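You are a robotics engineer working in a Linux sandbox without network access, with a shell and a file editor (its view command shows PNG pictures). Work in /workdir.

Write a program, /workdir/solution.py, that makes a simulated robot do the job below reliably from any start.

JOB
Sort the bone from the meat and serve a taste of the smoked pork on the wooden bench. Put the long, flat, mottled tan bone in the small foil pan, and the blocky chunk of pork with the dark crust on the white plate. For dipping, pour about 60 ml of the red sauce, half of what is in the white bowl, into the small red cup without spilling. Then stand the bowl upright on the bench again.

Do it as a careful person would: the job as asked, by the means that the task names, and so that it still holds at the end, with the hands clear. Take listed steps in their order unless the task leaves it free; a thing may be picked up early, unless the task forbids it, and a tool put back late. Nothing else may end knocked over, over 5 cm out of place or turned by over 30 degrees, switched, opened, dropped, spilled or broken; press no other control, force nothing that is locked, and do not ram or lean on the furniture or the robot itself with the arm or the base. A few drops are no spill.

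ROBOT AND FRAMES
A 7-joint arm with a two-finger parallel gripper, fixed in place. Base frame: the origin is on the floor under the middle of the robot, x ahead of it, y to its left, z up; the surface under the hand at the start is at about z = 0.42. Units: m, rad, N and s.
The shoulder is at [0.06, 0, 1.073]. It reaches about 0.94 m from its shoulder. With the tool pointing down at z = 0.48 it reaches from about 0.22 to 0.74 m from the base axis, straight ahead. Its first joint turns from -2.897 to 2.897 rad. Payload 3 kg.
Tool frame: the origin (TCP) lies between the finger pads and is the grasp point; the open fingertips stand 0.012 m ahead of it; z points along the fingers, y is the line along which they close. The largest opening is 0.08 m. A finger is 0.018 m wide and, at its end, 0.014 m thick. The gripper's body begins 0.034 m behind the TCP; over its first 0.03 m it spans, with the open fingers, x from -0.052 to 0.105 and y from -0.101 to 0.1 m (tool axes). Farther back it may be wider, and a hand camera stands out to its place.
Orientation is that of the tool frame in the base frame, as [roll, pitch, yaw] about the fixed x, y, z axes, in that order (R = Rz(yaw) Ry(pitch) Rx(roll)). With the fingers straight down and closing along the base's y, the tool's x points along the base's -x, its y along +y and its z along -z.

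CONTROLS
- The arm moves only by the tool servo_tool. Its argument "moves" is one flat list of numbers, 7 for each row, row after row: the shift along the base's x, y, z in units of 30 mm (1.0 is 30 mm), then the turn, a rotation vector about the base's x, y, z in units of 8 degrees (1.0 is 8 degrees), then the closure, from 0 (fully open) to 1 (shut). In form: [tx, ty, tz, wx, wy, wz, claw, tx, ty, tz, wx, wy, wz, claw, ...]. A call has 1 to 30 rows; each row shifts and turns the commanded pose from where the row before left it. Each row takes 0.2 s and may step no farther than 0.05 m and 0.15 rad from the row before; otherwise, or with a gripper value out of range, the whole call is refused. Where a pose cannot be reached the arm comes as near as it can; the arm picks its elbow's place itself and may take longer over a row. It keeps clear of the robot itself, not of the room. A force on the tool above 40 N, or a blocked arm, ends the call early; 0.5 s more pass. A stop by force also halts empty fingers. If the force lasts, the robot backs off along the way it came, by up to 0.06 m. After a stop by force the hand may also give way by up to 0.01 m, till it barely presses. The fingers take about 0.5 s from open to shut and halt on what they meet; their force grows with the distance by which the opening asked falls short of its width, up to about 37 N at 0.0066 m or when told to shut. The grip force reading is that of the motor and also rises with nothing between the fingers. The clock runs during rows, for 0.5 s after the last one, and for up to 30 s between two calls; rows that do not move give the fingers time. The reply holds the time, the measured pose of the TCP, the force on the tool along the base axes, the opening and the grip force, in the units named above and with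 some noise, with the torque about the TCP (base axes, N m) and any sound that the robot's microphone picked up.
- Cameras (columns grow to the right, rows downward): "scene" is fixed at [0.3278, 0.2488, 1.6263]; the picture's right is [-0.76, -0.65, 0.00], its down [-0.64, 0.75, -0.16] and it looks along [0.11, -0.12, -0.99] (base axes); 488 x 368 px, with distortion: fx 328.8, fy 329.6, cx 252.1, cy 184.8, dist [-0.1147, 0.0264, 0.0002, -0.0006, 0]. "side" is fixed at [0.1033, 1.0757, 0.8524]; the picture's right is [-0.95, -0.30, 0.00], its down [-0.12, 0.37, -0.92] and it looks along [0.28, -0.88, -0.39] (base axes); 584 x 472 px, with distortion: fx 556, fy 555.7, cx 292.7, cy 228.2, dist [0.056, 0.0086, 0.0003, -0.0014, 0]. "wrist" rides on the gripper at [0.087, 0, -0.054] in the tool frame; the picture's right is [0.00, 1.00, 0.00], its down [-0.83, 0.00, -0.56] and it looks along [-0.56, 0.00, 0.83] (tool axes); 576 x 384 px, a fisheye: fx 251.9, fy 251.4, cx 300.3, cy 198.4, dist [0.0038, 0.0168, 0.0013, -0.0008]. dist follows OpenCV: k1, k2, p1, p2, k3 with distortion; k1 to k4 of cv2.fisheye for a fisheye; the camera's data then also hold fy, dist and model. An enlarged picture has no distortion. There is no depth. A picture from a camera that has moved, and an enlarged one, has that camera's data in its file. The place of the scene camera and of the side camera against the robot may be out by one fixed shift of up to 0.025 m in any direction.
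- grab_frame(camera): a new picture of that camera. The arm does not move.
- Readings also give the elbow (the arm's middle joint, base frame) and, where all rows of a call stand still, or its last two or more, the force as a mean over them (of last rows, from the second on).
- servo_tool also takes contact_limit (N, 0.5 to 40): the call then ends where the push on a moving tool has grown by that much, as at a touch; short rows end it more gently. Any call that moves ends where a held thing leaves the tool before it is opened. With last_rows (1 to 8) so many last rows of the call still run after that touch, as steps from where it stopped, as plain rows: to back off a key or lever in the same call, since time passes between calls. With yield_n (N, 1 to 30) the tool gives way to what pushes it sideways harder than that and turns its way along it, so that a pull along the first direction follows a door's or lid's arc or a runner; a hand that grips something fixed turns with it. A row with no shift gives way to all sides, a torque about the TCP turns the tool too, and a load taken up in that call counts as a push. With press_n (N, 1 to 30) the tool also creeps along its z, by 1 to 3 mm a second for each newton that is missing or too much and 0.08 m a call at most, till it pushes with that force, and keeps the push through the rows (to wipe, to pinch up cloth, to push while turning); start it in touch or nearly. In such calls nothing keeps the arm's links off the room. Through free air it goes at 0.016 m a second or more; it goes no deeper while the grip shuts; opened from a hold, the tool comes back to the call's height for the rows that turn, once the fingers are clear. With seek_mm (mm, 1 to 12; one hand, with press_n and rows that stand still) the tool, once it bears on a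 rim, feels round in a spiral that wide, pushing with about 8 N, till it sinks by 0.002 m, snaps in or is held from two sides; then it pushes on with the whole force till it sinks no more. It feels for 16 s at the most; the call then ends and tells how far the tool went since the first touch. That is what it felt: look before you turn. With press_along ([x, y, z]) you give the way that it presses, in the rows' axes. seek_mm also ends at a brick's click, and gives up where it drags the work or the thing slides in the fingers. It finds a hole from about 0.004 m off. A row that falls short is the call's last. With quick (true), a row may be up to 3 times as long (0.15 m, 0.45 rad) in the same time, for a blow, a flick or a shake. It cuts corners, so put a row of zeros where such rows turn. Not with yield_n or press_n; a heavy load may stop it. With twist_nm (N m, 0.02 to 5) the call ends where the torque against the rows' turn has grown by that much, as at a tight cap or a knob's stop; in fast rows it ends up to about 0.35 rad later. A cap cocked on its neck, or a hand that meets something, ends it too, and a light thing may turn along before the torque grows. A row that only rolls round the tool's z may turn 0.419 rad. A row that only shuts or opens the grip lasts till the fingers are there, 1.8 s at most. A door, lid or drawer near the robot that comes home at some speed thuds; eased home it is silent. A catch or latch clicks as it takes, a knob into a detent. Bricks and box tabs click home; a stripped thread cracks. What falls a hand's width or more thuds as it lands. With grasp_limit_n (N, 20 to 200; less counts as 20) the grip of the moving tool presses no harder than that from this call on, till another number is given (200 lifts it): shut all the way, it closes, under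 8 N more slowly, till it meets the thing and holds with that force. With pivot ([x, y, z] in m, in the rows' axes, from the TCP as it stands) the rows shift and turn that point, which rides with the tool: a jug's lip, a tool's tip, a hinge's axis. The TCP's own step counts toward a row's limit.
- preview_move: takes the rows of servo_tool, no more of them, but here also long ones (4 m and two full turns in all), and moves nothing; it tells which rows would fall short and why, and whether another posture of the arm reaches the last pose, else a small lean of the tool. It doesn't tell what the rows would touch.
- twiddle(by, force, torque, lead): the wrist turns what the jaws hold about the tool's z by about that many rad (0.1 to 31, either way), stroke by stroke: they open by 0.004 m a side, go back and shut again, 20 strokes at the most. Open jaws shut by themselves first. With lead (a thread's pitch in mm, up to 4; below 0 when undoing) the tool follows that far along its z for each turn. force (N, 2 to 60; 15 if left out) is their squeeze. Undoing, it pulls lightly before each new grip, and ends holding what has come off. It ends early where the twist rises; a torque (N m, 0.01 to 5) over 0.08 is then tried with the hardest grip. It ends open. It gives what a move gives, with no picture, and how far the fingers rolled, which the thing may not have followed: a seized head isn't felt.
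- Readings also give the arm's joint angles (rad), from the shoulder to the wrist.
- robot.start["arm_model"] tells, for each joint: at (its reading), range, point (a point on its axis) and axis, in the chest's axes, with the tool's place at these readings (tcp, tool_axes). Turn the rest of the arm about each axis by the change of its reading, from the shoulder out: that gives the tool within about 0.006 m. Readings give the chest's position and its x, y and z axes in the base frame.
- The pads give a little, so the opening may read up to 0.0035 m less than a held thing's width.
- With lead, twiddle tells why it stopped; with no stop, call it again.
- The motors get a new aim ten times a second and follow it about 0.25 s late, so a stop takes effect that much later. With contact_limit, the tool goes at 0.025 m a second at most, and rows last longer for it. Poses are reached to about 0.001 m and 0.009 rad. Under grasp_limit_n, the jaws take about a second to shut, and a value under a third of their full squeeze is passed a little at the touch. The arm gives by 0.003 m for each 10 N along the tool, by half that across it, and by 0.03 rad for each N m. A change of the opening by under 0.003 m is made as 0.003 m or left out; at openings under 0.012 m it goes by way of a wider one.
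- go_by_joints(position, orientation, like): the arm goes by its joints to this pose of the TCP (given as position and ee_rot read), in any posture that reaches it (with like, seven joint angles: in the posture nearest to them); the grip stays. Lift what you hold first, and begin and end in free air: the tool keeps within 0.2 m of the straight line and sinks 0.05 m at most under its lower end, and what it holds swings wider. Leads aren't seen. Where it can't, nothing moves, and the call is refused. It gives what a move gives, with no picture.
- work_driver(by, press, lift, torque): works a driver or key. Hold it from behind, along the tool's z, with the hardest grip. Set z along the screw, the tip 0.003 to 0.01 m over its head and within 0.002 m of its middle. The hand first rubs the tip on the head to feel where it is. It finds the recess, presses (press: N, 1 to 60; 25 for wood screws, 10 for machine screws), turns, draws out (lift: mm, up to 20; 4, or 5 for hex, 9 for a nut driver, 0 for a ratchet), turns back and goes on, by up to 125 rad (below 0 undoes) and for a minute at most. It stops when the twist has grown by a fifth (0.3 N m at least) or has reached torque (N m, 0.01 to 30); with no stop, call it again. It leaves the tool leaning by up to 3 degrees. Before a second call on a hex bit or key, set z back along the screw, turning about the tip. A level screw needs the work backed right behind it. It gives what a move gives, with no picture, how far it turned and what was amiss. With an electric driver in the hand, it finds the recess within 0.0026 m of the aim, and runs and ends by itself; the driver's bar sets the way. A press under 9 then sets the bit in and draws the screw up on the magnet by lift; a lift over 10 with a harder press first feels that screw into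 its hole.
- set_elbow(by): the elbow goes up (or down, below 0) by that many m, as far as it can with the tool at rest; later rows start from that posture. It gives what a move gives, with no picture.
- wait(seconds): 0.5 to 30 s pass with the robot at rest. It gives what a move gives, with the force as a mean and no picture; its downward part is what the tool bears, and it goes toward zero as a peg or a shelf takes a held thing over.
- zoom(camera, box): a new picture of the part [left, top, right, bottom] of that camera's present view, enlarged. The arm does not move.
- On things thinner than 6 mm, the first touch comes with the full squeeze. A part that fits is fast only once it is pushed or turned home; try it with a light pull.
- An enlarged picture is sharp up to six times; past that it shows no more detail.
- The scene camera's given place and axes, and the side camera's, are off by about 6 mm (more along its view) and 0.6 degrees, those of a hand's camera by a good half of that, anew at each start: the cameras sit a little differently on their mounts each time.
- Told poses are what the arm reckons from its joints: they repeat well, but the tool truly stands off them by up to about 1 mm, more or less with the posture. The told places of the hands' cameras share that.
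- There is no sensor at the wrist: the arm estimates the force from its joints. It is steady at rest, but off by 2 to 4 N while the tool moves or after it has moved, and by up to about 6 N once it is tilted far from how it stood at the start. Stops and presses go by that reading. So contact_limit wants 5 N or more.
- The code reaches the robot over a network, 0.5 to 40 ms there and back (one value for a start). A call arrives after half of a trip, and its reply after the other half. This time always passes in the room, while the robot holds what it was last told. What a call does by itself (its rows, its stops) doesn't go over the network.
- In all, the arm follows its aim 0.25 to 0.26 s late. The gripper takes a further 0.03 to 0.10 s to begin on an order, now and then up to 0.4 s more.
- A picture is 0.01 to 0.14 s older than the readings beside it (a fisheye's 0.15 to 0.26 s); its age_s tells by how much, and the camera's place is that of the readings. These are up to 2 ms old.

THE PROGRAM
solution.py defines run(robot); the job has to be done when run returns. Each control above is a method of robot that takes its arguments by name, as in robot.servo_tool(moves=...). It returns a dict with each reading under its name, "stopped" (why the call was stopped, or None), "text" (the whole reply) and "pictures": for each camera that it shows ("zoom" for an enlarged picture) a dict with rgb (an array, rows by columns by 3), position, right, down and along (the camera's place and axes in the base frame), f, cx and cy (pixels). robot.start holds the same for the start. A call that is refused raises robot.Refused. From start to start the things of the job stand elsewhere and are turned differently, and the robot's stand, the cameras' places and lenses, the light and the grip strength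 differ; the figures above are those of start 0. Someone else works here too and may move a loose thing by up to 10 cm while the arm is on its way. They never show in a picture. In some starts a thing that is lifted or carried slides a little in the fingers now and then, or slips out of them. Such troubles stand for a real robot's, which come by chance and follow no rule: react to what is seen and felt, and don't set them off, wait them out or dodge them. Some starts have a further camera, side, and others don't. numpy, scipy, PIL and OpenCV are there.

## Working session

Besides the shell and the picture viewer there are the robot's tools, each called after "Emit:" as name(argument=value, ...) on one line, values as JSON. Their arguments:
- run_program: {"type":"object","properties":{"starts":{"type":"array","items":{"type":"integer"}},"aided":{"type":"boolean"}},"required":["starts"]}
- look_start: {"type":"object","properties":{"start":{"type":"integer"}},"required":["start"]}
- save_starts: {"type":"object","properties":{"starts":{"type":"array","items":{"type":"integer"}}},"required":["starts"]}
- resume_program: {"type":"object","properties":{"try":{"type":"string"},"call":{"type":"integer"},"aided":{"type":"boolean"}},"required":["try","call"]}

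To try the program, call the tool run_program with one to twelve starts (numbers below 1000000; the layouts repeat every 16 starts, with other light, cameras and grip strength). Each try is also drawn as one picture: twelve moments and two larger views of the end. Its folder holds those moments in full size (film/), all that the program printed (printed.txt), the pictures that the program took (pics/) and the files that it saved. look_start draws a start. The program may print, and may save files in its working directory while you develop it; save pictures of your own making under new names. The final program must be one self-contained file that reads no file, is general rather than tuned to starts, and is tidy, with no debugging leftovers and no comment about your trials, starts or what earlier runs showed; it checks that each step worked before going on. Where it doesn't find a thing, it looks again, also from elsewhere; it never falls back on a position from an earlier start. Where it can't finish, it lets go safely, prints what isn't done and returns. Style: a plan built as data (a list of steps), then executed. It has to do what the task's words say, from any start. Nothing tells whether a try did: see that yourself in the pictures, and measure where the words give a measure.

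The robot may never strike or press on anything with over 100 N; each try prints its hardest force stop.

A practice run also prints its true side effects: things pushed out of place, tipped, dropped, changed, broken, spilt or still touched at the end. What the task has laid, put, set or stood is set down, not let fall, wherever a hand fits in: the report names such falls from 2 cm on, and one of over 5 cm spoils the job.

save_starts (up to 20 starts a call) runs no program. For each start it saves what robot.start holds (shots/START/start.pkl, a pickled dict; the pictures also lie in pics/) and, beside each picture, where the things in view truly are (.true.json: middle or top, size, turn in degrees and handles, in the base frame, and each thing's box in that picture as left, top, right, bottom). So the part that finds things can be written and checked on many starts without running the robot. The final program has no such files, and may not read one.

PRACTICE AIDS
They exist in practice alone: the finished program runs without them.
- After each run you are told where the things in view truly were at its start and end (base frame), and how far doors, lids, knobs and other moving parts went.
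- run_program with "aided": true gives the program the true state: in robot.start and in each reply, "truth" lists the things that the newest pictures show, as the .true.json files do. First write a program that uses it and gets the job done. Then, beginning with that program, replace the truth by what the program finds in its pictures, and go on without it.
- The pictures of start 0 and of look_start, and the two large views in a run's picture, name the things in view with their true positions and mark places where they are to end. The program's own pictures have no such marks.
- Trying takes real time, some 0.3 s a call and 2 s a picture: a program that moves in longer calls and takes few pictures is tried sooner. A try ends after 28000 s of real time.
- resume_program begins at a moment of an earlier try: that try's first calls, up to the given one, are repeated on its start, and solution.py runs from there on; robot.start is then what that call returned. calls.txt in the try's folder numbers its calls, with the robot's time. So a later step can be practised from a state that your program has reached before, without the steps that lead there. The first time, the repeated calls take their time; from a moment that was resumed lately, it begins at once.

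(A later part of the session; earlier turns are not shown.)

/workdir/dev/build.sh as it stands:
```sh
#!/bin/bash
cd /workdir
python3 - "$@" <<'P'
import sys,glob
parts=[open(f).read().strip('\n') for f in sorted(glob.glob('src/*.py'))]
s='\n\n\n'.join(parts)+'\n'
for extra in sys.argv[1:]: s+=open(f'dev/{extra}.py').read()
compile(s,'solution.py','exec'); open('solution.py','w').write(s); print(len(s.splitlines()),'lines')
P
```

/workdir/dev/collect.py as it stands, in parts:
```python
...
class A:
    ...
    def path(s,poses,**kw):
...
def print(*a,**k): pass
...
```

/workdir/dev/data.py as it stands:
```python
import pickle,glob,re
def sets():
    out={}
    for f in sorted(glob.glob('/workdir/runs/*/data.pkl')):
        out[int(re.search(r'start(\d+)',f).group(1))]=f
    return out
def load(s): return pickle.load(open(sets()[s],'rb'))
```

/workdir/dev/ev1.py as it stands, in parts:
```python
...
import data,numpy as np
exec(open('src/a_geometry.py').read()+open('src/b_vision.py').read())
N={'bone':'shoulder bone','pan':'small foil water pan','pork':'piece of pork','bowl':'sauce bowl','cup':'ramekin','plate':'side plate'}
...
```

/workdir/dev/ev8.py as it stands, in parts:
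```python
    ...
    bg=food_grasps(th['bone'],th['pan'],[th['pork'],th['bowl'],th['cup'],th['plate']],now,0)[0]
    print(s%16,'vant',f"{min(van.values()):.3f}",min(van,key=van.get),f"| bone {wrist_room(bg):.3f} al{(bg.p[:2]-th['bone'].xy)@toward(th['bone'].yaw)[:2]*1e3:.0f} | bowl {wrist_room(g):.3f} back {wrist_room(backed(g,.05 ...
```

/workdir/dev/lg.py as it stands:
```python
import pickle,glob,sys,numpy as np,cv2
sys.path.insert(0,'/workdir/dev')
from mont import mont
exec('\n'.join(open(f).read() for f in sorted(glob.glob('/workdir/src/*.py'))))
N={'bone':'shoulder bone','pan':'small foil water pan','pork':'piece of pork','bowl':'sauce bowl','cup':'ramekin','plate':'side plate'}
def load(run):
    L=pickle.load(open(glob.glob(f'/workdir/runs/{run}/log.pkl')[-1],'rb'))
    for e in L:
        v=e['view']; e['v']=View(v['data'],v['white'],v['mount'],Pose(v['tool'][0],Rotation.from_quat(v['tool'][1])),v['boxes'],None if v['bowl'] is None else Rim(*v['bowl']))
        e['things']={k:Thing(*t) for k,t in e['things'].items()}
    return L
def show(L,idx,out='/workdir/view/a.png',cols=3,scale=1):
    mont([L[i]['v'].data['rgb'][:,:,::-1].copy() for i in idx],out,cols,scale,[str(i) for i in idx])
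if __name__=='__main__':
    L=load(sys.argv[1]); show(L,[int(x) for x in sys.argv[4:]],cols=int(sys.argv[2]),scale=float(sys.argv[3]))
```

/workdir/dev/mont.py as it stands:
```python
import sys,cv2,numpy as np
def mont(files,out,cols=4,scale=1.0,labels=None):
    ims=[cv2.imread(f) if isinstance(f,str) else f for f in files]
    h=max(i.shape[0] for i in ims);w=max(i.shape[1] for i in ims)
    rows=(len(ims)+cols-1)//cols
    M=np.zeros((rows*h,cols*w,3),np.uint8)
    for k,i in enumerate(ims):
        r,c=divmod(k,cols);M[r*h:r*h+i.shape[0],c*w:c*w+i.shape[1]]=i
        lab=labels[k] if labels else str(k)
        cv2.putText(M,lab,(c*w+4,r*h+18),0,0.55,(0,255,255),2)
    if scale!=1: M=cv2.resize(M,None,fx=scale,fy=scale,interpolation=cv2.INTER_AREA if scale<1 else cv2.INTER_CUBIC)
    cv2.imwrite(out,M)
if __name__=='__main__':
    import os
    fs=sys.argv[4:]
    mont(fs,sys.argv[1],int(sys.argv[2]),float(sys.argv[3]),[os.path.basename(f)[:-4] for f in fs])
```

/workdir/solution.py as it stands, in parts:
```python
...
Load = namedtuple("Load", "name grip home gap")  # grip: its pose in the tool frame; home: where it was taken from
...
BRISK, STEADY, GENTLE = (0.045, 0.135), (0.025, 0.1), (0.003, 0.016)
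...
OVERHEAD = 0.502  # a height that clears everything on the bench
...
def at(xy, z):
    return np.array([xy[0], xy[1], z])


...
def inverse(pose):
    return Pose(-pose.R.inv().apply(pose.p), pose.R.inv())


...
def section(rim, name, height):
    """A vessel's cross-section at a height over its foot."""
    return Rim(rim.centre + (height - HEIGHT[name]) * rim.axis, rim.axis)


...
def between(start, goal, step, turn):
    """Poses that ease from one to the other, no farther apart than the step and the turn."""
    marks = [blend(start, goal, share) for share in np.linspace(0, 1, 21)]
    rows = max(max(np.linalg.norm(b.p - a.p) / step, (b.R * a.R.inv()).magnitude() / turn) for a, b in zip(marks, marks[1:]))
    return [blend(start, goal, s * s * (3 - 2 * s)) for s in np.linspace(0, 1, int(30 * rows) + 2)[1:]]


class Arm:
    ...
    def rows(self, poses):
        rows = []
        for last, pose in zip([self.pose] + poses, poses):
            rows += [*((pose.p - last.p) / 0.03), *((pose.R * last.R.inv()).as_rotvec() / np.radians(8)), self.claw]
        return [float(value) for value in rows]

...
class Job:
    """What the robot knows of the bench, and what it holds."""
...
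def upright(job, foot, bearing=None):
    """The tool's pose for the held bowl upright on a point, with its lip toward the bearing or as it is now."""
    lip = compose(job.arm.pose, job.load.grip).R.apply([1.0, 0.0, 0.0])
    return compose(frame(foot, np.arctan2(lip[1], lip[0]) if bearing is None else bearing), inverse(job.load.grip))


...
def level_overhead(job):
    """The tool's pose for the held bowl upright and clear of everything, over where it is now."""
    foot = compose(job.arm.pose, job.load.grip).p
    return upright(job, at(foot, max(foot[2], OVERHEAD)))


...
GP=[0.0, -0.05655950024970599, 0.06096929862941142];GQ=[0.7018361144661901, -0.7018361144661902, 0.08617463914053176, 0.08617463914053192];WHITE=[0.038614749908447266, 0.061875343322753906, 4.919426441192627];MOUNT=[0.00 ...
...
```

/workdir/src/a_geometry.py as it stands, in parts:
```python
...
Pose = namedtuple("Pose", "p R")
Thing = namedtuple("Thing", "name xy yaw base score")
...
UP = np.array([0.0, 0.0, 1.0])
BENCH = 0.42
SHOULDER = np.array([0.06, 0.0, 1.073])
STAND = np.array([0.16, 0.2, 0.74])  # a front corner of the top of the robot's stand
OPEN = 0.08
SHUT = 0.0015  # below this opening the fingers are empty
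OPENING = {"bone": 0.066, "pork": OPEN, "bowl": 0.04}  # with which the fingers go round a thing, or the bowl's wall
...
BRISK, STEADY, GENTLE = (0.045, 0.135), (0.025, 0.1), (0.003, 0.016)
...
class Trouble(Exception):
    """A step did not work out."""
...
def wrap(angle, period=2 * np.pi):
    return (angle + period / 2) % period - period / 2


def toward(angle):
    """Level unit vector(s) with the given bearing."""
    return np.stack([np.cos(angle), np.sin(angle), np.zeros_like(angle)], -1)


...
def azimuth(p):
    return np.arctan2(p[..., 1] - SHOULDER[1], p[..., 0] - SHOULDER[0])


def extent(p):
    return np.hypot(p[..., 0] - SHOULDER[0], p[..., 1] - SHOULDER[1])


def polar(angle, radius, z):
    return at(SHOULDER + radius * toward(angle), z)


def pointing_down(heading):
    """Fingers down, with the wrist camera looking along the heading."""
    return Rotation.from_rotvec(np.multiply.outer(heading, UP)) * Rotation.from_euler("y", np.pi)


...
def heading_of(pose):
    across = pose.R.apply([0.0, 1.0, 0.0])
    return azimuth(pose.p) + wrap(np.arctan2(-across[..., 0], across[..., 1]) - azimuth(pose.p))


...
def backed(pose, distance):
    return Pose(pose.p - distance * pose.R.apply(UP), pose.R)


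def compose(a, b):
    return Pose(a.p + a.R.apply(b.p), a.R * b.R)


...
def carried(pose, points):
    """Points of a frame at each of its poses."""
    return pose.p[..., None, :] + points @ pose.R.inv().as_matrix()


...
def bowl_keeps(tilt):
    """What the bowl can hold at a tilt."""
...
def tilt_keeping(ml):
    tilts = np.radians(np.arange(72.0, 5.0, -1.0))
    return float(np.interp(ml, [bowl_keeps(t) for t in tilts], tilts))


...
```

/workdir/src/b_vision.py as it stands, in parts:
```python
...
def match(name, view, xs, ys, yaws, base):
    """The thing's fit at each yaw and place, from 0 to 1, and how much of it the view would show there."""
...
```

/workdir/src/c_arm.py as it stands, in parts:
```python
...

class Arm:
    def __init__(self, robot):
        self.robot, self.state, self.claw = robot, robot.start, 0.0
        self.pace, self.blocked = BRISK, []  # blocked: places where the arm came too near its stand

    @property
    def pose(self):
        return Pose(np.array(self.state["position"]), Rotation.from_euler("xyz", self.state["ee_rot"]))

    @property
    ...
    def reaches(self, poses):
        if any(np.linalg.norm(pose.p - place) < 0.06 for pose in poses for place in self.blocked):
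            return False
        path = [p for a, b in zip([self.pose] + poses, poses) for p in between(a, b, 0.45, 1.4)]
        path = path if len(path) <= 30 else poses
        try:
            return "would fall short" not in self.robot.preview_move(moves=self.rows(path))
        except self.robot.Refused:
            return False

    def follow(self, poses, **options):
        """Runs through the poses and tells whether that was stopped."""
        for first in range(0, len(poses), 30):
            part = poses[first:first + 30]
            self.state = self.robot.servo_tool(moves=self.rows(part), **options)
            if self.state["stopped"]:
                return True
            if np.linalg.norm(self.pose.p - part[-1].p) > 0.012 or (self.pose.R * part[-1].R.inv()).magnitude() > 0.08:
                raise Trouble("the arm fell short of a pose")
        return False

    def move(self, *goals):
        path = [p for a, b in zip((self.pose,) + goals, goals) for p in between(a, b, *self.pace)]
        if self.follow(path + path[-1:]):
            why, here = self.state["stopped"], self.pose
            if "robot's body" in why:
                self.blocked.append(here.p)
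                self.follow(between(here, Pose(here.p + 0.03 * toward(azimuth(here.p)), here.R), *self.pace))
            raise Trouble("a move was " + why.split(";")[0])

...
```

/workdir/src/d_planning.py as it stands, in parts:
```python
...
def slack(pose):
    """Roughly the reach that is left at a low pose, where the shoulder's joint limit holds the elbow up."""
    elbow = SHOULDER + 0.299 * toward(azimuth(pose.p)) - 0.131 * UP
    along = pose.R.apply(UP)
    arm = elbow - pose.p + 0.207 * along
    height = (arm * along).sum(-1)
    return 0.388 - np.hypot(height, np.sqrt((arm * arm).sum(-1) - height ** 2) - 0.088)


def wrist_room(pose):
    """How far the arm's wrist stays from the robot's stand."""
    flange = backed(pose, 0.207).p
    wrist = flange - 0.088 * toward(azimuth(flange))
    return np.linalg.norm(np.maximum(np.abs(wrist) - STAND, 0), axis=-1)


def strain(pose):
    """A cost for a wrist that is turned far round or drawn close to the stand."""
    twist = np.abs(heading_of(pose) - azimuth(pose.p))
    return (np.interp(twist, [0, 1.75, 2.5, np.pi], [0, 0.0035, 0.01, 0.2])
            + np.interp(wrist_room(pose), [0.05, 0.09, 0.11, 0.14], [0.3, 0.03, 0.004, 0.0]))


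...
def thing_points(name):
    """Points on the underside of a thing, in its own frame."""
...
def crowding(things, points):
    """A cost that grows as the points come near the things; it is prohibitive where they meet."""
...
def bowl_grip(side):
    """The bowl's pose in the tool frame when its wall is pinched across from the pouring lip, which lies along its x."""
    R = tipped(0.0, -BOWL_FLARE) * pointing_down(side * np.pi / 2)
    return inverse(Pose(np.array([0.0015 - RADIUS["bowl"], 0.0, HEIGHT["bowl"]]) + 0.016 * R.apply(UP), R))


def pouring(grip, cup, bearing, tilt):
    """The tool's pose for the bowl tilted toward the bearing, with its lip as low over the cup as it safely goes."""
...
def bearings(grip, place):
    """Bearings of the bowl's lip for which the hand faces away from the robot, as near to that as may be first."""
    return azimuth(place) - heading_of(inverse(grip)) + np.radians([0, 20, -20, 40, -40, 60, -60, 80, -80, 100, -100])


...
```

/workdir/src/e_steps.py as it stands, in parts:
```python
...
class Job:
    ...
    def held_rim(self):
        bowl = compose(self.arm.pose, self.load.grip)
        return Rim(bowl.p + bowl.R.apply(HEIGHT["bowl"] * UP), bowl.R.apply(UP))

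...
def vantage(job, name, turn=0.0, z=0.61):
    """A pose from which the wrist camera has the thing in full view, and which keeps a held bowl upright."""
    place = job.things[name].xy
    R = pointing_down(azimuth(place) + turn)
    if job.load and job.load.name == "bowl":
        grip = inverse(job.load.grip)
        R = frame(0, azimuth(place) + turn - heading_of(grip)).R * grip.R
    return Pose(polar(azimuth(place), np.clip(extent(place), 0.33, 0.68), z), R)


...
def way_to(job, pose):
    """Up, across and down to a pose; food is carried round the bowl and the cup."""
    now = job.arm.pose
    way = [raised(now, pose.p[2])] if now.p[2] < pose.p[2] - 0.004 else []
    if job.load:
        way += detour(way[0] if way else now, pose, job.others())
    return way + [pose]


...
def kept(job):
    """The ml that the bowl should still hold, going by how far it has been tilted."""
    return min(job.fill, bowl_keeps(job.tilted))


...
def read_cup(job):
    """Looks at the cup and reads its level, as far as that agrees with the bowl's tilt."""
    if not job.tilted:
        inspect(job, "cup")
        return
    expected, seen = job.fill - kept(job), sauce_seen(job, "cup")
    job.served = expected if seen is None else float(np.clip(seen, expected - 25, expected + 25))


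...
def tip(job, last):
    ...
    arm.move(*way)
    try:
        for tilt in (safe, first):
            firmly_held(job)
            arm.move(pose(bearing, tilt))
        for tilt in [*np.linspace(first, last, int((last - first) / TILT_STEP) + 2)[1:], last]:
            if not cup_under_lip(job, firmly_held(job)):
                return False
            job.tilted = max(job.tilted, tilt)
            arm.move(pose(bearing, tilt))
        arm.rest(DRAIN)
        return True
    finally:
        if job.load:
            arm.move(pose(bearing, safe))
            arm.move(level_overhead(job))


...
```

```bash
cd /workdir && sed -n 385,408p runs/028_start70/log.txt | grep -v "rim.*bowl" | cut -c1-220; echo; grep -n "^   #" runs/024_start70/log.txt | sed -n 95,135p | cut -c1-150
```

```text
   #322 t758.1 n7 p[0.3842, 0.2196, 0.4673] e[-2.882, -0.005, -2.728] F[0.0, 1.0, 3.9] gap0.004 41.0  []
   #323 t761.2 n13 p[0.3836, 0.2207, 0.4893] e[-2.909, -0.002, -2.723] F[1.4, 1.0, -4.8] gap0.0038 40.4  []
   #325 t768.3 n29 p[0.3819, 0.2243, 0.5444] e[-2.822, -0.005, -2.726] F[0.1, -0.1, -4.8] gap0.0038 41.9  []
 768.3 == pour ()
   #326 t774.8 n30 p[0.382, 0.2093, 0.563] e[-2.822, -0.008, -2.768] F[-0.7, -0.6, -3.7] gap0.0038 40.7  []
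   #327 t781.4 n30 p[0.3823, 0.148, 0.5733] e[-2.819, -0.005, -2.943] F[1.0, 1.1, -3.6] gap0.0038 41.3  []
   #328 t787.9 n30 p[0.3834, 0.0659, 0.586] e[-2.824, -0.003, 3.115] F[0.5, 0.0, -3.4] gap0.0038 41.3  []
   #329 t794.4 n30 p[0.3895, -0.0157, 0.5997] e[-2.812, -0.014, 2.881] F[1.4, -0.1, -2.9] gap0.0038 40.7  []
   #330 t800.9 n30 p[0.3819, -0.0708, 0.6091] e[-2.819, -0.003, 2.724] F[0.2, 2.2, -5.8] gap0.0038 41.2  []
   #331 t805.0 n18 p[0.3806, -0.0802, 0.6094] e[-2.817, -0.012, 2.714] F[0.3, 0.1, -3.8] gap0.0038 40.9  []
 805.0 see[97] cup r0.12 [ 0.33  -0.066] 0 s0.54 z0.609 err 1
 805.0 rim[98] cup [ 0.3288 -0.0668  0.4657] moved [-1.2 -0.8 -0.3] tilt 0.0 (was 0.0) q0.91 ([0.329, -0.067, 0.443], 0)
 805.0 sauce cup None
   #334 t811.9 n30 p[0.3805, -0.0794, 0.6098] e[-2.82, -0.014, 2.92] F[0.4, -0.2, -4.0] gap0.0038 41.4  []
   #335 t818.6 n30 p[0.3807, -0.0803, 0.6088] e[-2.812, -0.014, -2.899] F[1.0, -1.8, -4.0] gap0.0038 41.4  []
   #336 t825.1 n30 p[0.3797, -0.0813, 0.6202] e[-2.817, -0.053, -2.597] F[0.7, -0.7, -3.6] gap0.0038 41.4  []
   #337 t825.8 n14 p[0.3787, -0.0813, 0.6201] e[-2.817, -0.053, -2.597] F[0.8, 0.0, -4.4] gap0.0038 40.7  [('out of reach, approached as far as the arm can', 'row 1 (row 1: joint 6 at its end (1 is at the shoulder); shor
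 825.8 TROUBLE the arm fell short of a pose
   #339 t828.5 n5 p[0.3787, -0.082, 0.6232] e[-2.821, -0.044, -2.606] F[0.7, 2.5, -4.6] gap0.0038 41.7  []
   #340 t835.0 n30 p[0.3839, -0.054, 0.6149] e[-2.812, -0.037, -2.615] F[-0.4, -0.1, -4.7] gap0.0038 40.6  []

212:   #169 t364.5 n13 p[0.3758, 0.0729, 0.5512] e[3.019, 0.007, 2.894] F[0.6, 0.3, -4.7] gap0.0038 41.1  []
217:   #171 t369.6 n19 p[0.3714, 0.0631, 0.5675] e[2.829, 0.014, 2.892] F[1.4, 0.9, -6.8] gap0.0038 41.0  []
223:   #173 t372.2 n6 p[0.3713, 0.0598, 0.5718] e[2.785, 0.023, 2.89] F[-0.4, -0.7, -3.5] gap0.0038 41.2  []
229:   #175 t374.6 n5 p[0.3703, 0.0564, 0.5745] e[2.747, 0.024, 2.899] F[-0.1, -1.3, -4.8] gap0.0038 40.6  []
235:   #177 t377.1 n6 p[0.3684, 0.0531, 0.5789] e[2.702, 0.025, 2.887] F[1.5, -0.6, -2.4] gap0.0038 41.0  []
241:   #179 t378.9 n2 p[0.3688, 0.0526, 0.5784] e[2.698, 0.024, 2.887] F[0.8, -1.2, -3.7] gap0.0038 40.9  []
242:   #181 t390.0 n30 p[0.3758, 0.0735, 0.5513] e[3.018, 0.004, 2.898] F[1.0, -1.2, -3.1] gap0.0038 41.0  []
243:   #182 t390.9 n2 p[0.3756, 0.0736, 0.5513] e[3.018, 0.004, 2.898] F[1.0, -1.3, -3.1] gap0.0038 41.6  []
244:   #183 t397.5 n30 p[0.3818, 0.0925, 0.5474] e[-2.908, -0.025, 2.892] F[-1.5, 0.4, -3.3] gap0.0038 40.9  []
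245:   #184 t400.6 n13 p[0.3828, 0.0981, 0.5459] e[-2.829, -0.03, 2.894] F[-1.1, 0.8, -2.5] gap0.0038 41.1  []
246:   #185 t407.1 n30 p[0.3831, 0.0741, 0.5669] e[-2.821, -0.03, 2.822] F[1.0, 1.2, -1.2] gap0.0038 41.0  []
247:   #186 t413.7 n30 p[0.3904, -0.0043, 0.5892] e[-2.826, -0.029, 2.583] F[-0.6, 0.6, -3.9] gap0.0038 40.8  []
248:   #187 t420.2 n30 p[0.3827, -0.071, 0.6066] e[-2.827, -0.033, 2.387] F[1.0, 0.7, -3.6] gap0.0038 41.3  []
249:   #188 t423.5 n14 p[0.3797, -0.0792, 0.6106] e[-2.827, -0.025, 2.351] F[0.4, 0.3, -2.9] gap0.0038 40.3  []
254:   #191 t424.7 n2 p[0.3803, -0.0795, 0.6097] e[-2.82, -0.03, 2.351] F[0.6, 1.1, -2.6] gap0.0038 41.1  []
255:   #192 t431.3 n30 p[0.3855, -0.0519, 0.6042] e[-2.817, -0.03, 2.468] F[2.1, -0.5, -4.0] gap0.0038 40.6  []
256:   #193 t437.8 n30 p[0.39, 0.0174, 0.5887] e[-2.824, -0.03, 2.739] F[-0.5, -2.5, -4.7] gap0.0038 41.1  []
257:   #194 t444.3 n30 p[0.3842, 0.102, 0.5713] e[-2.82, -0.026, 3.088] F[1.0, 2.5, -3.1] gap0.0038 41.1  []
258:   #195 t450.8 n30 p[0.3854, 0.1779, 0.5555] e[-2.828, -0.037, -2.89] F[-1.2, -0.3, -4.0] gap0.0038 41.0  []
259:   #196 t457.3 n30 p[0.3848, 0.2181, 0.5466] e[-2.822, -0.024, -2.721] F[-0.5, -0.1, -4.3] gap0.0038 41.0  []
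260:   #197 t459.7 n9 p[0.3869, 0.2202, 0.5464] e[-2.817, -0.03, -2.712] F[-0.6, -1.5, -1.9] gap0.0038 40.7  []
265:   #199 t461.4 n2 p[0.3859, 0.2199, 0.5454] e[-2.817, -0.031, -2.713] F[0.3, -0.5, -1.9] gap0.0038 41.4  []
266:   #201 t468.1 n30 p[0.3863, 0.2208, 0.4653] e[-2.821, -0.032, -2.712] F[-1.2, -1.1, 0.2] gap0.0038 40.6 stopped in row 30: the force on the tool 
267:   #202 t470.6 n7 p[0.3861, 0.2202, 0.4653] e[-2.822, -0.029, -2.712] F[-2.2, -1.7, 1.8] gap0.0186 0.0  []
268:   #203 t473.7 n13 p[0.3849, 0.2273, 0.4857] e[-2.822, -0.029, -2.712] F[-0.3, -1.5, -1.5] gap0.0186 0.0  []
269:   #204 t475.0 n4 p[0.3848, 0.2277, 0.4857] e[-2.817, -0.031, -2.712] F[0.0, -0.2, -1.0] gap0.0465 0.0  []
270:   #205 t476.1 n3 p[0.3797, 0.2375, 0.519] e[-2.824, -0.035, -2.711] F[-0.3, 0.9, -1.6] gap0.0465 0.1  []
272:   #206 t478.0 n7 p[0.4104, 0.158, 0.6102] e[-3.137, -0.002, -2.714] F[-1.1, 0.7, -0.4] gap0.0465 0.2  []
276:   #209 t481.1 n11 p[0.38, -0.0785, 0.6102] e[3.135, 0.0, 2.895] F[-0.8, -0.7, 0.0] gap0.0465 0.1  []
278:   #211 t483.7 n10 p[0.3804, -0.0786, 0.6102] e[3.138, -0.002, -2.681] F[0.1, 0.8, -0.3] gap0.0465 0.1  []
283:   #214 t485.3 n4 p[0.38, -0.0794, 0.6996] e[3.142, 0.002, -2.681] F[1.5, -0.6, -1.7] gap0.0465 0.1  []
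```

```bash
cd /workdir && cat > dev/j6.py <<'P'
import sys,re,glob,numpy as np
exec('\n'.join(open(f'src/{f}.py').read() for f in('a_geometry','b_vision','c_arm','d_planning')))
def bend(pose):
    along=pose.R.apply(UP); flange=backed(pose,0.207).p
    out=toward(azimuth(flange))
    lean=np.arctan2((along*out).sum(-1),-along[...,2])
    r=extent(flange)-0.088*np.cos(lean); h=SHOULDER[2]-flange[...,2]+0.088*np.sin(lean)
    d=np.hypot(r,h)
    fore=np.arctan2(r,h)-np.arccos(np.clip((d*d+0.3928**2-0.3266**2)/(2*d*0.3928),-1,1))+0.2116
    return fore-lean
P=lambda p,e:Pose(np.array(p),Rotation.from_euler('xyz',e))
if __name__=='__main__':
    print(bend(P([0.4415,-0.1825,0.7484],[3.142,0,3.14])),'should be .1225')
    for p,e in (([0.4672, -0.0373, 0.5609],[2.891, 0.014, 1.843]),([0.4654, -0.0382, 0.5669],[2.878, 0.005, 1.845]),([0.462, -0.0377, 0.5828],[2.861, -0.031, 1.853]),([0.3787, -0.0813, 0.6201],[-2.817, -0.053, -2.597])):
        print(bend(P(p,e)))
    for f in sorted(glob.glob('runs/02[4-8]*/log.txt')):
        b=[]
        for l in open(f):
            m=re.match(r'   #(\d+) t\S+ n\d+ p(\[.*?\]) e(\[.*?\])',l)
            if m:
                q=P(eval(m[2]),eval(m[3])); b.append((float(bend(q)),int(m[1]),np.degrees(np.arccos(-q.R.apply(UP)[2])),extent(q.p)))
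        if b: print(f[5:16],np.round(min(b),2))
P
python3 dev/j6.py
```

```text
0.5457012506326314 should be .1225
-0.14378398506533743
-0.15705653154005397
-0.1547429626024059
-0.19617463942231958
024_start51 [  0.25 149.     2.09   0.43]
024_start66 [6.00e-02 2.51e+02 4.30e-01 3.30e-01]
024_start68 [ 0.28 84.    0.12  0.41]
024_start69 [ 0.09 86.    0.44  0.34]
024_start70 [ -0.21 177.    25.22   0.31]
024_start71 [ 0.09 16.    0.15  0.35]
028_start66 [6.0e-02 8.7e+01 4.3e-01 3.3e-01]
028_start70 [-2.000e-01  2.890e+02  1.886e+01  3.300e-01]
028_start71 [  0.   142.    19.11   0.37]
028_start72 [1.00e-02 1.40e+02 1.94e+01 3.70e-01]
028_start73 [ 0.1  63.    0.21  0.36]
028_start74 [8.00e-02 1.23e+02 7.21e+00 3.60e-01]
028_start75 [1.10e-01 1.20e+02 6.73e+00 3.70e-01]
028_start76 [ 0.04 30.    0.31  0.35]
```

```bash
cd /workdir && sed -i 's/+0.2116/-0.2116/' dev/j6.py && python3 dev/j6.py | head -5 && cat > dev/ev9.py <<'P'
import sys,time;sys.path.insert(0,'dev')
import data,numpy as np
from j6 import *
N={'bone':'shoulder bone','pan':'small foil water pan','pork':'piece of pork','bowl':'sauce bowl','cup':'ramekin','plate':'side plate'}
d=np.degrees
for s in map(int,sys.argv[1:]):
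    T=data.load(s)[3][2]; th={n:Thing(n,np.array(T[N[n]]['centre'][:2]),np.radians(T[N[n]]['yaw']),BENCH,1) for n in N}
    print(s,{n:np.round(t.xy,2).tolist() for n,t in th.items()})
    oth=[th['pan'],th['plate']]
    for side in (1,-1):
        grip=bowl_grip(side)
        for b in sorted(bearings(grip,th['cup'].xy)):
            ps=[pouring(grip,th['cup'],b,np.radians(t)) for t in (0,22,35,50)]
            pts=np.concatenate([carried(compose(p,grip),thing_points('bowl')) for p in ps])
            print(side,f"b{d(wrap(b)):5.0f} tw{d(heading_of(ps[1])-azimuth(ps[1].p)):5.0f} crowd {crowding(oth,pts):.3f} room",np.round([wrist_room(p) for p in ps],3),'j6',np.round([bend(p) for p in ps],2))
P
python3 dev/ev9.py 22
```

```text
0.12250125063263143 should be .1225
-0.5669839850653374
-0.580256531540054
-0.577942962602406
-0.6193746394223196
22 {'bone': [0.38, 0.44], 'pan': [0.58, 0.44], 'pork': [0.62, 0.08], 'bowl': [0.41, 0.16], 'cup': [0.33, -0.07], 'plate': [0.55, -0.35]}
1 b  156 tw  -96 crowd 0.000 room [0.274 0.198 0.145 0.081] j6 [ 0.22 -0.37 -0.74 -1.16]
1 b  176 tw  -84 crowd 0.000 room [0.288 0.206 0.149 0.081] j6 [ 0.22 -0.37 -0.74 -1.16]
1 b -164 tw  -71 crowd 0.000 room [0.28  0.2   0.146 0.081] j6 [ 0.18 -0.39 -0.73 -1.1 ]
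1 b -144 tw  -57 crowd 0.000 room [0.249 0.181 0.136 0.082] j6 [ 0.08 -0.43 -0.71 -0.98]
1 b -124 tw  -43 crowd 0.000 room [0.2   0.151 0.119 0.083] j6 [-0.05 -0.48 -0.68 -0.8 ]
1 b -104 tw  -29 crowd 0.000 room [0.138 0.113 0.099 0.085] j6 [-0.23 -0.54 -0.62 -0.54]
1 b  -84 tw  -12 crowd 0.000 room [0.071 0.071 0.077 0.086] j6 [-0.45 -0.62 -0.55 -0.28]
1 b  -64 tw    7 crowd 0.000 room [0.005 0.032 0.057 0.088] j6 [-0.71 -0.69 -0.47 -0.05]
1 b  -44 tw   32 crowd 0.000 room [0.    0.013 0.04  0.089] j6 [-1.   -0.76 -0.4   0.09]
1 b  -24 tw   68 crowd 0.000 room [0.    0.013 0.031 0.09 ] j6 [-1.31 -0.79 -0.36  0.17]
1 b   -4 tw  112 crowd 0.000 room [0.    0.013 0.029 0.09 ] j6 [-1.31 -0.79 -0.36  0.17]
-1 b  -24 tw -112 crowd 0.000 room [0.    0.013 0.031 0.09 ] j6 [-1.31 -0.79 -0.36  0.17]
-1 b   -4 tw  -68 crowd 0.000 room [0.    0.013 0.029 0.09 ] j6 [-1.31 -0.79 -0.36  0.17]
-1 b   16 tw  -32 crowd 0.000 room [0.    0.013 0.033 0.09 ] j6 [-1.   -0.76 -0.4   0.09]
-1 b   36 tw   -7 crowd 0.000 room [0.    0.013 0.043 0.089] j6 [-0.71 -0.69 -0.47 -0.05]
-1 b   56 tw   12 crowd 0.000 room [0.006 0.035 0.058 0.088] j6 [-0.45 -0.62 -0.55 -0.28]
-1 b   76 tw   29 crowd 0.000 room [0.063 0.071 0.078 0.086] j6 [-0.23 -0.54 -0.62 -0.54]
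-1 b   96 tw   43 crowd 0.000 room [0.127 0.11  0.099 0.084] j6 [-0.05 -0.48 -0.68 -0.8 ]
-1 b  116 tw   57 crowd 0.000 room [0.188 0.146 0.118 0.083] j6 [ 0.09 -0.43 -0.71 -0.98]
-1 b  136 tw   71 crowd 0.000 room [0.239 0.177 0.135 0.082] j6 [ 0.18 -0.39 -0.73 -1.1 ]
-1 b  156 tw   84 crowd 0.000 room [0.274 0.198 0.145 0.081] j6 [ 0.22 -0.37 -0.74 -1.16]
-1 b  176 tw   96 crowd 0.000 room [0.288 0.206 0.149 0.081] j6 [ 0.22 -0.37 -0.74 -1.16]
```

```bash
cd /workdir && cat dev/exp_slide.py | head -40; cat dev/slide.sh
```

```text
def run(robot):
    job=Job(robot); arm=job.arm; arm.claw=0.5
    job.white=np.float32(WHITE); job.mount=np.array(MOUNT)
    def tr(): return [t for t in robot.grab_frame(camera='wrist')['truth'] if t['name']=='sauce bowl'][0]
    def rep(tag):
        t=tr(); print(tag,np.round(arm.pose.R.inv().apply(t['centre']-arm.pose.p)*1e3),t['tilt'],arm.gap,end=' | ')
    c=np.array(tr()['centre']); b=np.arctan2(c[1]-arm.pose.p[1],c[0]-arm.pose.p[0])
    side=1 if abs(wrap(b+np.pi/2-heading_of(arm.pose)))<1 else -1
    R=tipped(0.0,-np.radians(FLARE))*pointing_down(side*np.pi/2)
    down=(tipped(0.0,-np.radians(14))*pointing_down(side*np.pi/2)).apply(UP)
    grip=inverse(Pose(np.array([0.0015-RADIUS["bowl"],0.0,HEIGHT["bowl"]])+DEPTH*down,R*Rotation.from_rotvec([0,np.radians(PITCH),0])))
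    grasp=compose(frame(at(c,BENCH),b),inverse(grip))
    arm.move(backed(grasp,.05)); arm.touch(grasp,8); arm.fingers(0,6)
    job.load,arm.pace=Load('bowl',grip,arm.pose,arm.gap),GENTLE
    arm.move(upright(job,at(c,BENCH+.025))); rep('lift'); feel_bowl(job); grip=job.load.grip
    def at_(z,d=0): 
        f=frame(at(c+d*toward(b),z),b); return compose(Pose(f.p,tipped(b,np.radians(TILT))*f.R),inverse(grip))
    arm.move(at_(.46)); rep('up')
    try: arm.move(at_(.54,.08)); rep('on')
    except Trouble as e: print(e)
#!/bin/bash
# usage: slide.sh RUN IDX "PARAMS"
cd /workdir; dev/build.sh exp_slide >/dev/null
python3 - "$@" >> solution.py <<'Q'
import sys;sys.path.insert(0,'/workdir/dev')
from lg import *
e=load(sys.argv[1])[int(sys.argv[2])]; v=e['v']; rim=v.bowl; tool=v.tool
lip=rim.centre-tool.p; lip-=(lip@rim.axis)*rim.axis; lip/=np.linalg.norm(lip)
g=compose(inverse(tool),Pose(section(rim,'bowl',0.).centre,Rotation.from_matrix(np.stack([lip,np.cross(rim.axis,lip),rim.axis],1))))
print(f"GP={g.p.tolist()};GQ={g.R.as_quat().tolist()};WHITE={v.white.tolist()};MOUNT={e['view']['mount'].tolist()}")
print("PACE=GENTLE;TILT=0;DEPTH=.016;FLARE=14;PITCH=0;"+sys.argv[3])
Q
```

```bash
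cd /workdir && cat > dev/exp_prev.py <<'P'

def run(robot):
    job=Job(robot); arm=job.arm; arm.claw=1.0
    grip=Pose(np.array(GP),Rotation.from_quat(GQ)); job.load=Load('bowl',grip,arm.pose,arm.gap); arm.pace=GENTLE
    cup=Thing('cup',np.array([.329,-.067]),0.,BENCH,1.)
    print('q',robot.start['joint angles'])
    for b in sorted(bearings(grip,cup.xy))[:8]:
        P=lambda t:pouring(grip,cup,b,np.radians(t))
        foot=compose(P(25),grip).p
        way=[level_overhead(job),upright(job,at(foot,OVERHEAD),b)]
        out=[]
        for fine in (0,1):
            poses=way+([P(25),P(50)] if not fine else [P(t) for t in np.arange(2,51,3.)])
            path=[p for a,c in zip([arm.pose]+poses,poses) for p in between(a,c,.45,1.4)]
            r=robot.preview_move(moves=arm.rows(path))
            out.append((len(path),str(r.get('would fall short'))[:150]))
        print(f"b{np.degrees(wrap(b)):.0f} tw{np.degrees(heading_of(P(25))-azimuth(P(25).p)):.0f}",out)
    print(r['text'][:500])
P
dev/build.sh exp_prev && python3 - <<'Q' >> solution.py
import sys;sys.path.insert(0,'/workdir/dev')
from lg import *
e=load('028_start70')[55]; v=e['v']; rim=v.bowl; tool=v.tool
lip=rim.centre-tool.p; lip-=(lip@rim.axis)*rim.axis; lip/=np.linalg.norm(lip)
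g=compose(inverse(tool),Pose(section(rim,'bowl',0.).centre,Rotation.from_matrix(np.stack([lip,np.cross(rim.axis,lip),rim.axis],1))))
print(f"GP={g.p.tolist()};GQ={g.R.as_quat().tolist()}")
Q
tail -2 solution.py
```

```text
1303 lines
    print(r['text'][:500])
GP=[0.00381483090211987, -0.048954996470074716, 0.0628823802919033];GQ=[0.724823392351255, -0.6698917336474446, 0.11842956541275729, 0.10886024585396283]
```

Emit:
resume_program(try="028_start70", call=162, aided=true)

```text
start 70: the program ran to its end; ended at 308 s after 16 calls; force stops 1, the hardest at 40 N; side effects: sauce bowl is still touched; picture: runs/037_start70/film.png
truly, at the start (base frame, m): shoulder bone middle [0.38, 0.437, 0.426], turned 0.0 degrees; small foil water pan middle [0.58, 0.437, 0.445], turned -90.0 degrees; piece of pork middle [0.623, 0.082, 0.447], turned 73.0 degrees; side plate middle [0.554, -0.351, 0.43], turned 2.0 degrees; sauce bowl middle [0.411, 0.159, 0.451], turned -49.0 degrees; ramekin middle [0.329, -0.067, 0.443], turned -100.0 degrees; right deck bench top [0.49, -0.15, 0.42], turned -90.0 degrees; meat claw middle [0.45, 0.665, 0.431], turned -90.0 degrees
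truly, at the end (base frame, m): shoulder bone middle [0.569, 0.442, 0.43], turned 91.0 degrees; small foil water pan middle [0.58, 0.437, 0.445], turned -90.0 degrees; piece of pork middle [0.556, -0.353, 0.453], turned 56.0 degrees; side plate middle [0.554, -0.351, 0.43], turned 2.0 degrees; sauce bowl middle [0.349, -0.14, 0.596], turned -102.0 degrees; ramekin middle [0.329, -0.067, 0.443], turned -100.0 degrees; right deck bench top [0.49, -0.15, 0.42], turned -90.0 degrees
q [0.356, 0.939, -0.237, 2.524, 0.532, -0.11, 0.103]
b151 tw-95 [(5, 'None'), (20, 'None')]
b171 tw-82 [(5, 'row 5 (row 5: joint 5 at its end (1 is at the shoulder); short by 0.004 m and 0.035 rad; no clear posture reaches the last pose from here; it does wit'), (20, 'row 20 (row 20: joint 5 at its end (1 is at the shoulder); short by 0.005 m and 0.035 rad; no clear posture reaches the last pose from here; it does w')]
b-169 tw-69 [(4, 'None'), (19, 'None')]
b-149 tw-56 [(4, 'None'), (19, 'None')]
b-129 tw-42 [(4, 'None'), (19, 'None')]
b-109 tw-27 [(4, 'None'), (19, 'None')]
b-89 tw-11 [(4, 'None'), (19, 'None')]
b-69 tw8 [(4, 'None'), (19, 'None')]
every row is in reach
```

```bash
cd /workdir && cat > dev/exp_prev.py <<'P'

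def run(robot):
    job=Job(robot); arm=job.arm
    grip=Pose(np.array([0.00381483090211987, -0.048954996470074716, 0.0628823802919033]),Rotation.from_quat([0.724823392351255, -0.6698917336474446, 0.11842956541275729, 0.10886024585396283]))
    job.load=Load('bowl',grip,arm.pose,arm.gap); arm.pace=(0.015,0.06)
    cup=Thing('cup',np.array([.329,-.067]),0.,BENCH,1.)
    for b in np.radians([-140,-130,-120,-110,-100,-90,-80]):
        P=lambda t:pouring(grip,cup,b,np.radians(t))
        foot=compose(P(25),grip).p
        arm.move(Pose(polar(0,.45,.65),pointing_down(0.)))
        print(f"b{np.degrees(wrap(b)):.0f}",end=': ')
        try:
            arm.move(upright(job,at(foot,OVERHEAD),b))
            for t in (25,35,42,48,55):
                arm.move(P(t)); q=arm.state['joint angles']
                print(f"t{t} e{np.degrees((arm.pose.R*P(t).R.inv()).magnitude()):.1f} q3 {q[2]:.2f} q5 {q[4]:.2f} q6 {q[5]:.2f} |",end=' ')
            print('ok')
        except Trouble as e: print(e,arm.state['joint angles'])
        try: arm.move(P(25),upright(job,at(foot,OVERHEAD),b))
        except Trouble as e: print('back',e)
P
dev/build.sh exp_prev
```

```text
1305 lines
```

Emit:
run_program(starts=[70], aided=true)

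```text
start 70: the program ran to its end; ended at 165 s after 53 calls; force stops 0; side effects: none; picture: runs/038_start70/film.png
truly, at the start (base frame, m): shoulder bone middle [0.38, 0.437, 0.426], turned 0.0 degrees; small foil water pan middle [0.58, 0.437, 0.445], turned -90.0 degrees; piece of pork middle [0.623, 0.082, 0.447], turned 73.0 degrees; side plate middle [0.554, -0.351, 0.43], turned 2.0 degrees; sauce bowl middle [0.411, 0.159, 0.451], turned -49.0 degrees; ramekin middle [0.329, -0.067, 0.443], turned -100.0 degrees; right deck bench top [0.49, -0.15, 0.42], turned -90.0 degrees; meat claw middle [0.45, 0.665, 0.431], turned -90.0 degrees
truly, at the end (base frame, m): shoulder bone middle [0.38, 0.437, 0.426], turned 0.0 degrees; small foil water pan middle [0.58, 0.437, 0.445], turned -90.0 degrees; piece of pork middle [0.623, 0.082, 0.447], turned 73.0 degrees; side plate middle [0.554, -0.351, 0.43], turned 2.0 degrees; sauce bowl middle [0.411, 0.159, 0.451], turned -49.0 degrees; ramekin middle [0.329, -0.067, 0.443], turned -100.0 degrees; right deck bench top [0.49, -0.15, 0.42], turned -90.0 degrees
b-140: t25 e0.6 q3 0.08 q5 0.02 q6 -0.40 | t35 e1.2 q3 0.18 q5 -0.14 q6 -0.56 | the arm fell short of a pose [-0.393, 1.155, 0.248, 2.426, -0.058, -0.571, 0.538]
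b-130: t25 e0.3 q3 0.15 q5 0.12 q6 -0.44 | t35 e0.8 q3 0.23 q5 -0.11 q6 -0.56 | the arm fell short of a pose [-0.401, 1.168, 0.274, 2.457, -0.054, -0.571, 0.361]
b-120: t25 e0.2 q3 0.19 q5 0.16 q6 -0.47 | t35 e0.3 q3 0.37 q5 0.12 q6 -0.57 | t42 e2.1 q3 0.46 q5 0.11 q6 -0.57 | t48 e0.8 q3 0.45 q5 -0.12 q6 -0.56 | t55 e0.5 q3 0.44 q5 -0.31 q6 -0.49 | ok
back the arm fell short of a pose
b-110: t25 e0.1 q3 0.18 q5 0.12 q6 -0.50 | t35 e0.2 q3 0.24 q5 -0.13 q6 -0.56 | t42 e0.2 q3 0.27 q5 -0.31 q6 -0.56 | t48 e0.2 q3 0.29 q5 -0.47 q6 -0.52 | t55 e0.2 q3 0.32 q5 -0.67 q6 -0.41 | ok
b-100: t25 e0.4 q3 0.20 q5 0.16 q6 -0.54 | t35 e0.2 q3 0.25 q5 -0.10 q6 -0.55 | t42 e0.2 q3 0.28 q5 -0.28 q6 -0.51 | t48 e0.4 q3 0.30 q5 -0.44 q6 -0.44 | t55 e0.4 q3 0.35 q5 -0.60 q6 -0.27 | ok
b-90: t25 e0.2 q3 0.13 q5 0.00 q6 -0.57 | t35 e0.2 q3 0.21 q5 -0.17 q6 -0.54 | t42 e0.2 q3 0.24 q5 -0.35 q6 -0.47 | t48 e0.4 q3 0.28 q5 -0.49 q6 -0.35 | t55 e0.5 q3 0.34 q5 -0.62 q6 -0.17 | ok
b-80: t25 e0.2 q3 -0.52 q5 2.36 q6 0.83 | t35 e0.3 q3 -0.58 q5 2.33 q6 1.06 | t42 e0.1 q3 -0.63 q5 2.25 q6 1.22 | t48 e0.3 q3 -0.67 q5 2.18 q6 1.37 | t55 e0.4 q3 -0.70 q5 2.10 q6 1.51 | ok
```

```bash
cd /workdir && cp -r src /tmp/src_028 && python3 - <<'P'
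def sub(f,a,b):
    s=open(f).read(); assert s.count(a)==1,(f,a,s.count(a)); open(f,'w').write(s.replace(a,b))
A,C,D,E=('src/a_geometry.py','src/c_arm.py','src/d_planning.py','src/e_steps.py')
sub(A,'''OPEN = 0.08
''','''UPPER_ARM, FOREARM, FOREARM_KINK = 0.3266, 0.3928, 0.2116
WRIST, HAND = 0.088, 0.207  # from the wrist across to the tool's axis, and along that to the TCP
OPEN = 0.08
''')
sub(C,'''class Arm:
''','''def alike(one, other):
    """Whether both ends of the hand are at about the same places in two poses."""
    return all(np.linalg.norm(backed(one, d).p - backed(other, d).p) < 0.03 for d in (0.0, HAND))


class Arm:
''')
sub(C,"# blocked: places where the arm came too near its stand","# blocked: poses at which the arm could not go on")
sub(C,'''        if any(np.linalg.norm(pose.p - place) < 0.06 for pose in poses for place in self.blocked):
            return False
''','''        legs = list(zip(poses[:1] + poses, poses))
        if any(alike(pose, stuck) for stuck in self.blocked for leg in legs for pose in between(*leg, *STEADY)):
            return False
''')
sub(C,'''                raise Trouble("the arm fell short''','''                self.blocked.append(self.pose)
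                raise Trouble("the arm fell short''')
sub(C,"self.blocked.append(here.p)","self.blocked.append(here)")
sub(D,"arm = elbow - pose.p + 0.207 * along","arm = elbow - pose.p + HAND * along")
sub(D,"- height ** 2) - 0.088)","- height ** 2) - WRIST)")
sub(D,'''    flange = backed(pose, 0.207).p
    wrist = flange - 0.088 * toward(azimuth(flange))
    return np.linalg.norm(np.maximum(np.abs(wrist) - STAND, 0), axis=-1)
''','''    flange = backed(pose, HAND).p
    wrist = flange - WRIST * toward(azimuth(flange))
    return np.linalg.norm(np.maximum(np.abs(wrist) - STAND, 0), axis=-1)


def wrist_bend(pose):
    """How far the hand is bent back from the forearm, in the arm's plane. Its joint ends at about 0.58."""
    along, flange = pose.R.apply(UP), backed(pose, HAND).p
    lean = np.arctan2((along * toward(azimuth(flange))).sum(-1), -along[..., 2])
    out, down = extent(flange) - WRIST * np.cos(lean), SHOULDER[2] - flange[..., 2] + WRIST * np.sin(lean)
    span = np.hypot(out, down)
    corner = np.arccos(np.clip((span ** 2 + FOREARM ** 2 - UPPER_ARM ** 2) / (2 * span * FOREARM), -1, 1))
    return lean + corner + FOREARM_KINK - np.arctan2(out, down)
''')
sub(D,'''"""A cost for a wrist that is turned far round or drawn close to the stand."""''','''"""A cost for a wrist that is turned far round, bent far back or drawn close to the stand."""''')
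sub(D,'''            + np.interp(wrist_room(pose)''','''            + np.interp(wrist_bend(pose), [0.42, 0.52, 0.62, 0.8], [0.0, 0.006, 0.04, 0.4])
            + np.interp(wrist_room(pose)''')
sub(D,'''    """Bearings of the bowl's lip for which the hand faces away from the robot, as near to that as may be first."""
    return azimuth(place) - heading_of(inverse(grip)) + np.radians([0, 20, -20, 40, -40, 60, -60, 80, -80, 100, -100])''',
'''    """Bearings of the bowl's lip for which the hand faces more or less away from the robot."""
    return azimuth(place) - heading_of(inverse(grip)) + np.radians(np.arange(-100, 101, 10))''')
sub(E,'''    return Pose(polar(azimuth(place), np.clip(extent(place), 0.33, 0.68), z), R)
''','''    poses = [Pose(polar(azimuth(place), np.clip(extent(place), least, 0.68), z), R) for least in (0.33, 0.355, 0.38)]
    return next((pose for pose in poses if wrist_bend(pose) < 0.52), poses[-1])
''')
sub(E,'''    if not job.tilted:
''','''    if kept(job) == job.fill:
''')
sub(E,'''            job.tilted = max(job.tilted, tilt)
''','')
sub(E,'''        if job.load:
            arm.move(pose(bearing, safe))''','''        if job.load:
            job.tilted = max(job.tilted, np.arccos(job.held_rim().axis[2]))
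            arm.move(pose(bearing, safe))''')
P
sed -i 's/np.round(\[wrist_room(p) for p in ps\],3),f"tw/np.round([wrist_room(p) for p in ps],3),np.round([wrist_bend(p) for p in ps],2),f"b{d(wrap(b)):.0f} tw/; s/| bowl {wrist_room(g):.3f}/bend {wrist_bend(bg):.2f} | bowl {wrist_room(g):.3f} bend {wrist_bend(g):.2f}/' dev/ev8.py; time python3 dev/ev8.py; python3 - <<'P'
exec(open('/workdir/src/a_geometry.py').read())
print(bowl_keeps(0), bowl_keeps(np.radians(20)), bowl_keeps(np.radians(30)),bowl_keeps(np.radians(33)), np.degrees(tilt_keeping(115)))
P
```

```text
blocked 0.07709371161866144 0.06686664304385531
0 vant 0.113 cup | bone 0.116 al-20 bend 0.27 | bowl 0.159 bend 0.29 back 0.157 tw-1 side-1 | pour c0.012 [0.139 0.119 0.107] [0.36 0.45 0.23] b-104 tw-6
1 vant 0.123 bone | bone 0.117 al10 bend 0.41 | bowl 0.208 bend 0.22 back 0.209 tw-0 side-1 | pour c0.000 [0.198 0.169 0.146] [0.22 0.24 0.01] b-113 tw-1
2 vant 0.128 bowl | bone 0.190 al20 bend 0.05 | bowl 0.157 bend 0.30 back 0.162 tw12 side1 | pour c0.000 [0.161 0.198 0.238] [ 0.17  0.17 -0.05] b61 tw-0
3 vant 0.204 bowl | bone 0.280 al-40 bend -0.15 | bowl 0.150 bend 0.21 back 0.146 tw0 side-1 | pour c0.000 [0.228 0.242 0.258] [ 0.13  0.13 -0.1 ] b-80 tw1
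4 vant 0.170 cup | bone 0.326 al-40 bend -0.04 | bowl 0.220 bend 0.19 back 0.223 tw0 side-1 | pour c0.000 [0.218 0.179 0.164] [ 0.12  0.11 -0.11] b-121 tw1
5 vant 0.153 bowl | bone 0.211 al-40 bend 0.18 | bowl 0.146 bend 0.36 back 0.147 tw2 side1 | pour c0.000 [0.255 0.281 0.31 ] [ 0.04  0.01 -0.22] b71 tw-3
6 vant 0.143 cup | bone 0.281 al40 bend -0.31 | bowl 0.155 bend 0.08 back 0.155 tw-20 side-1 | pour c0.073 [0.104 0.091 0.086] [0.33 0.59 0.49] b-94 tw-20
7 vant 0.161 cup | bone 0.248 al-40 bend -0.19 | bowl 0.247 bend 0.09 back 0.251 tw-1 side1 | pour c0.000 [0.14  0.144 0.153] [0.33 0.4  0.17] b86 tw5
8 vant 0.157 cup | bone 0.171 al-40 bend 0.14 | bowl 0.244 bend 0.11 back 0.247 tw-1 side1 | pour c0.001 [0.139 0.142 0.149] [0.23 0.42 0.31] b84 tw15
9 vant 0.147 bone | bone 0.102 al-40 bend 0.27 | bowl 0.144 bend 0.17 back 0.141 tw-10 side-1 | pour c0.000 [0.197 0.214 0.235] [ 0.19  0.19 -0.03] b-77 tw-0
10 vant 0.117 cup | bone 0.377 al40 bend -0.35 | bowl 0.189 bend 0.27 back 0.190 tw-1 side-1 | pour c0.006 [0.136 0.122 0.111] [0.42 0.34 0.  ] b-105 tw7
11 vant 0.123 bone | bone 0.105 al10 bend 0.29 | bowl 0.169 bend 0.24 back 0.166 tw-0 side-1 | pour c0.003 [0.176 0.145 0.12 ] [0.27 0.31 0.08] b-114 tw-3
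12 vant 0.157 bone | bone 0.132 al40 bend 0.37 | bowl 0.279 bend -0.03 back 0.285 tw-19 side-1 | pour c0.000 [0.229 0.203 0.182] [ 0.14  0.14 -0.09] b-111 tw1
13 vant 0.178 bowl | bone 0.324 al-40 bend -0.57 | bowl 0.186 bend 0.28 back 0.188 tw1 side1 | pour c0.000 [0.28  0.304 0.33 ] [-0.01 -0.05 -0.27] b73 tw-3
14 vant 0.132 bowl | bone 0.264 al40 bend -0.21 | bowl 0.155 bend 0.34 back 0.159 tw2 side1 | pour c0.000 [0.281 0.303 0.328] [-0.   -0.04 -0.26] b74 tw-3
15 vant 0.138 bone | bone 0.123 al10 bend 0.28 | bowl 0.139 bend 0.27 back 0.138 tw-12 side-1 | pour c0.000 [0.213 0.203 0.197] [ 0.2   0.21 -0.01] b-98 tw-1
635.7479904374187 267.4595491651796 140.97421934282667 114.75760795004128 32.970463228968335
real	1m9.922s
user	1m1.807s
sys	0m7.613s
```

```bash
cd /workdir && dev/build.sh tail
```

```text
1365 lines
```

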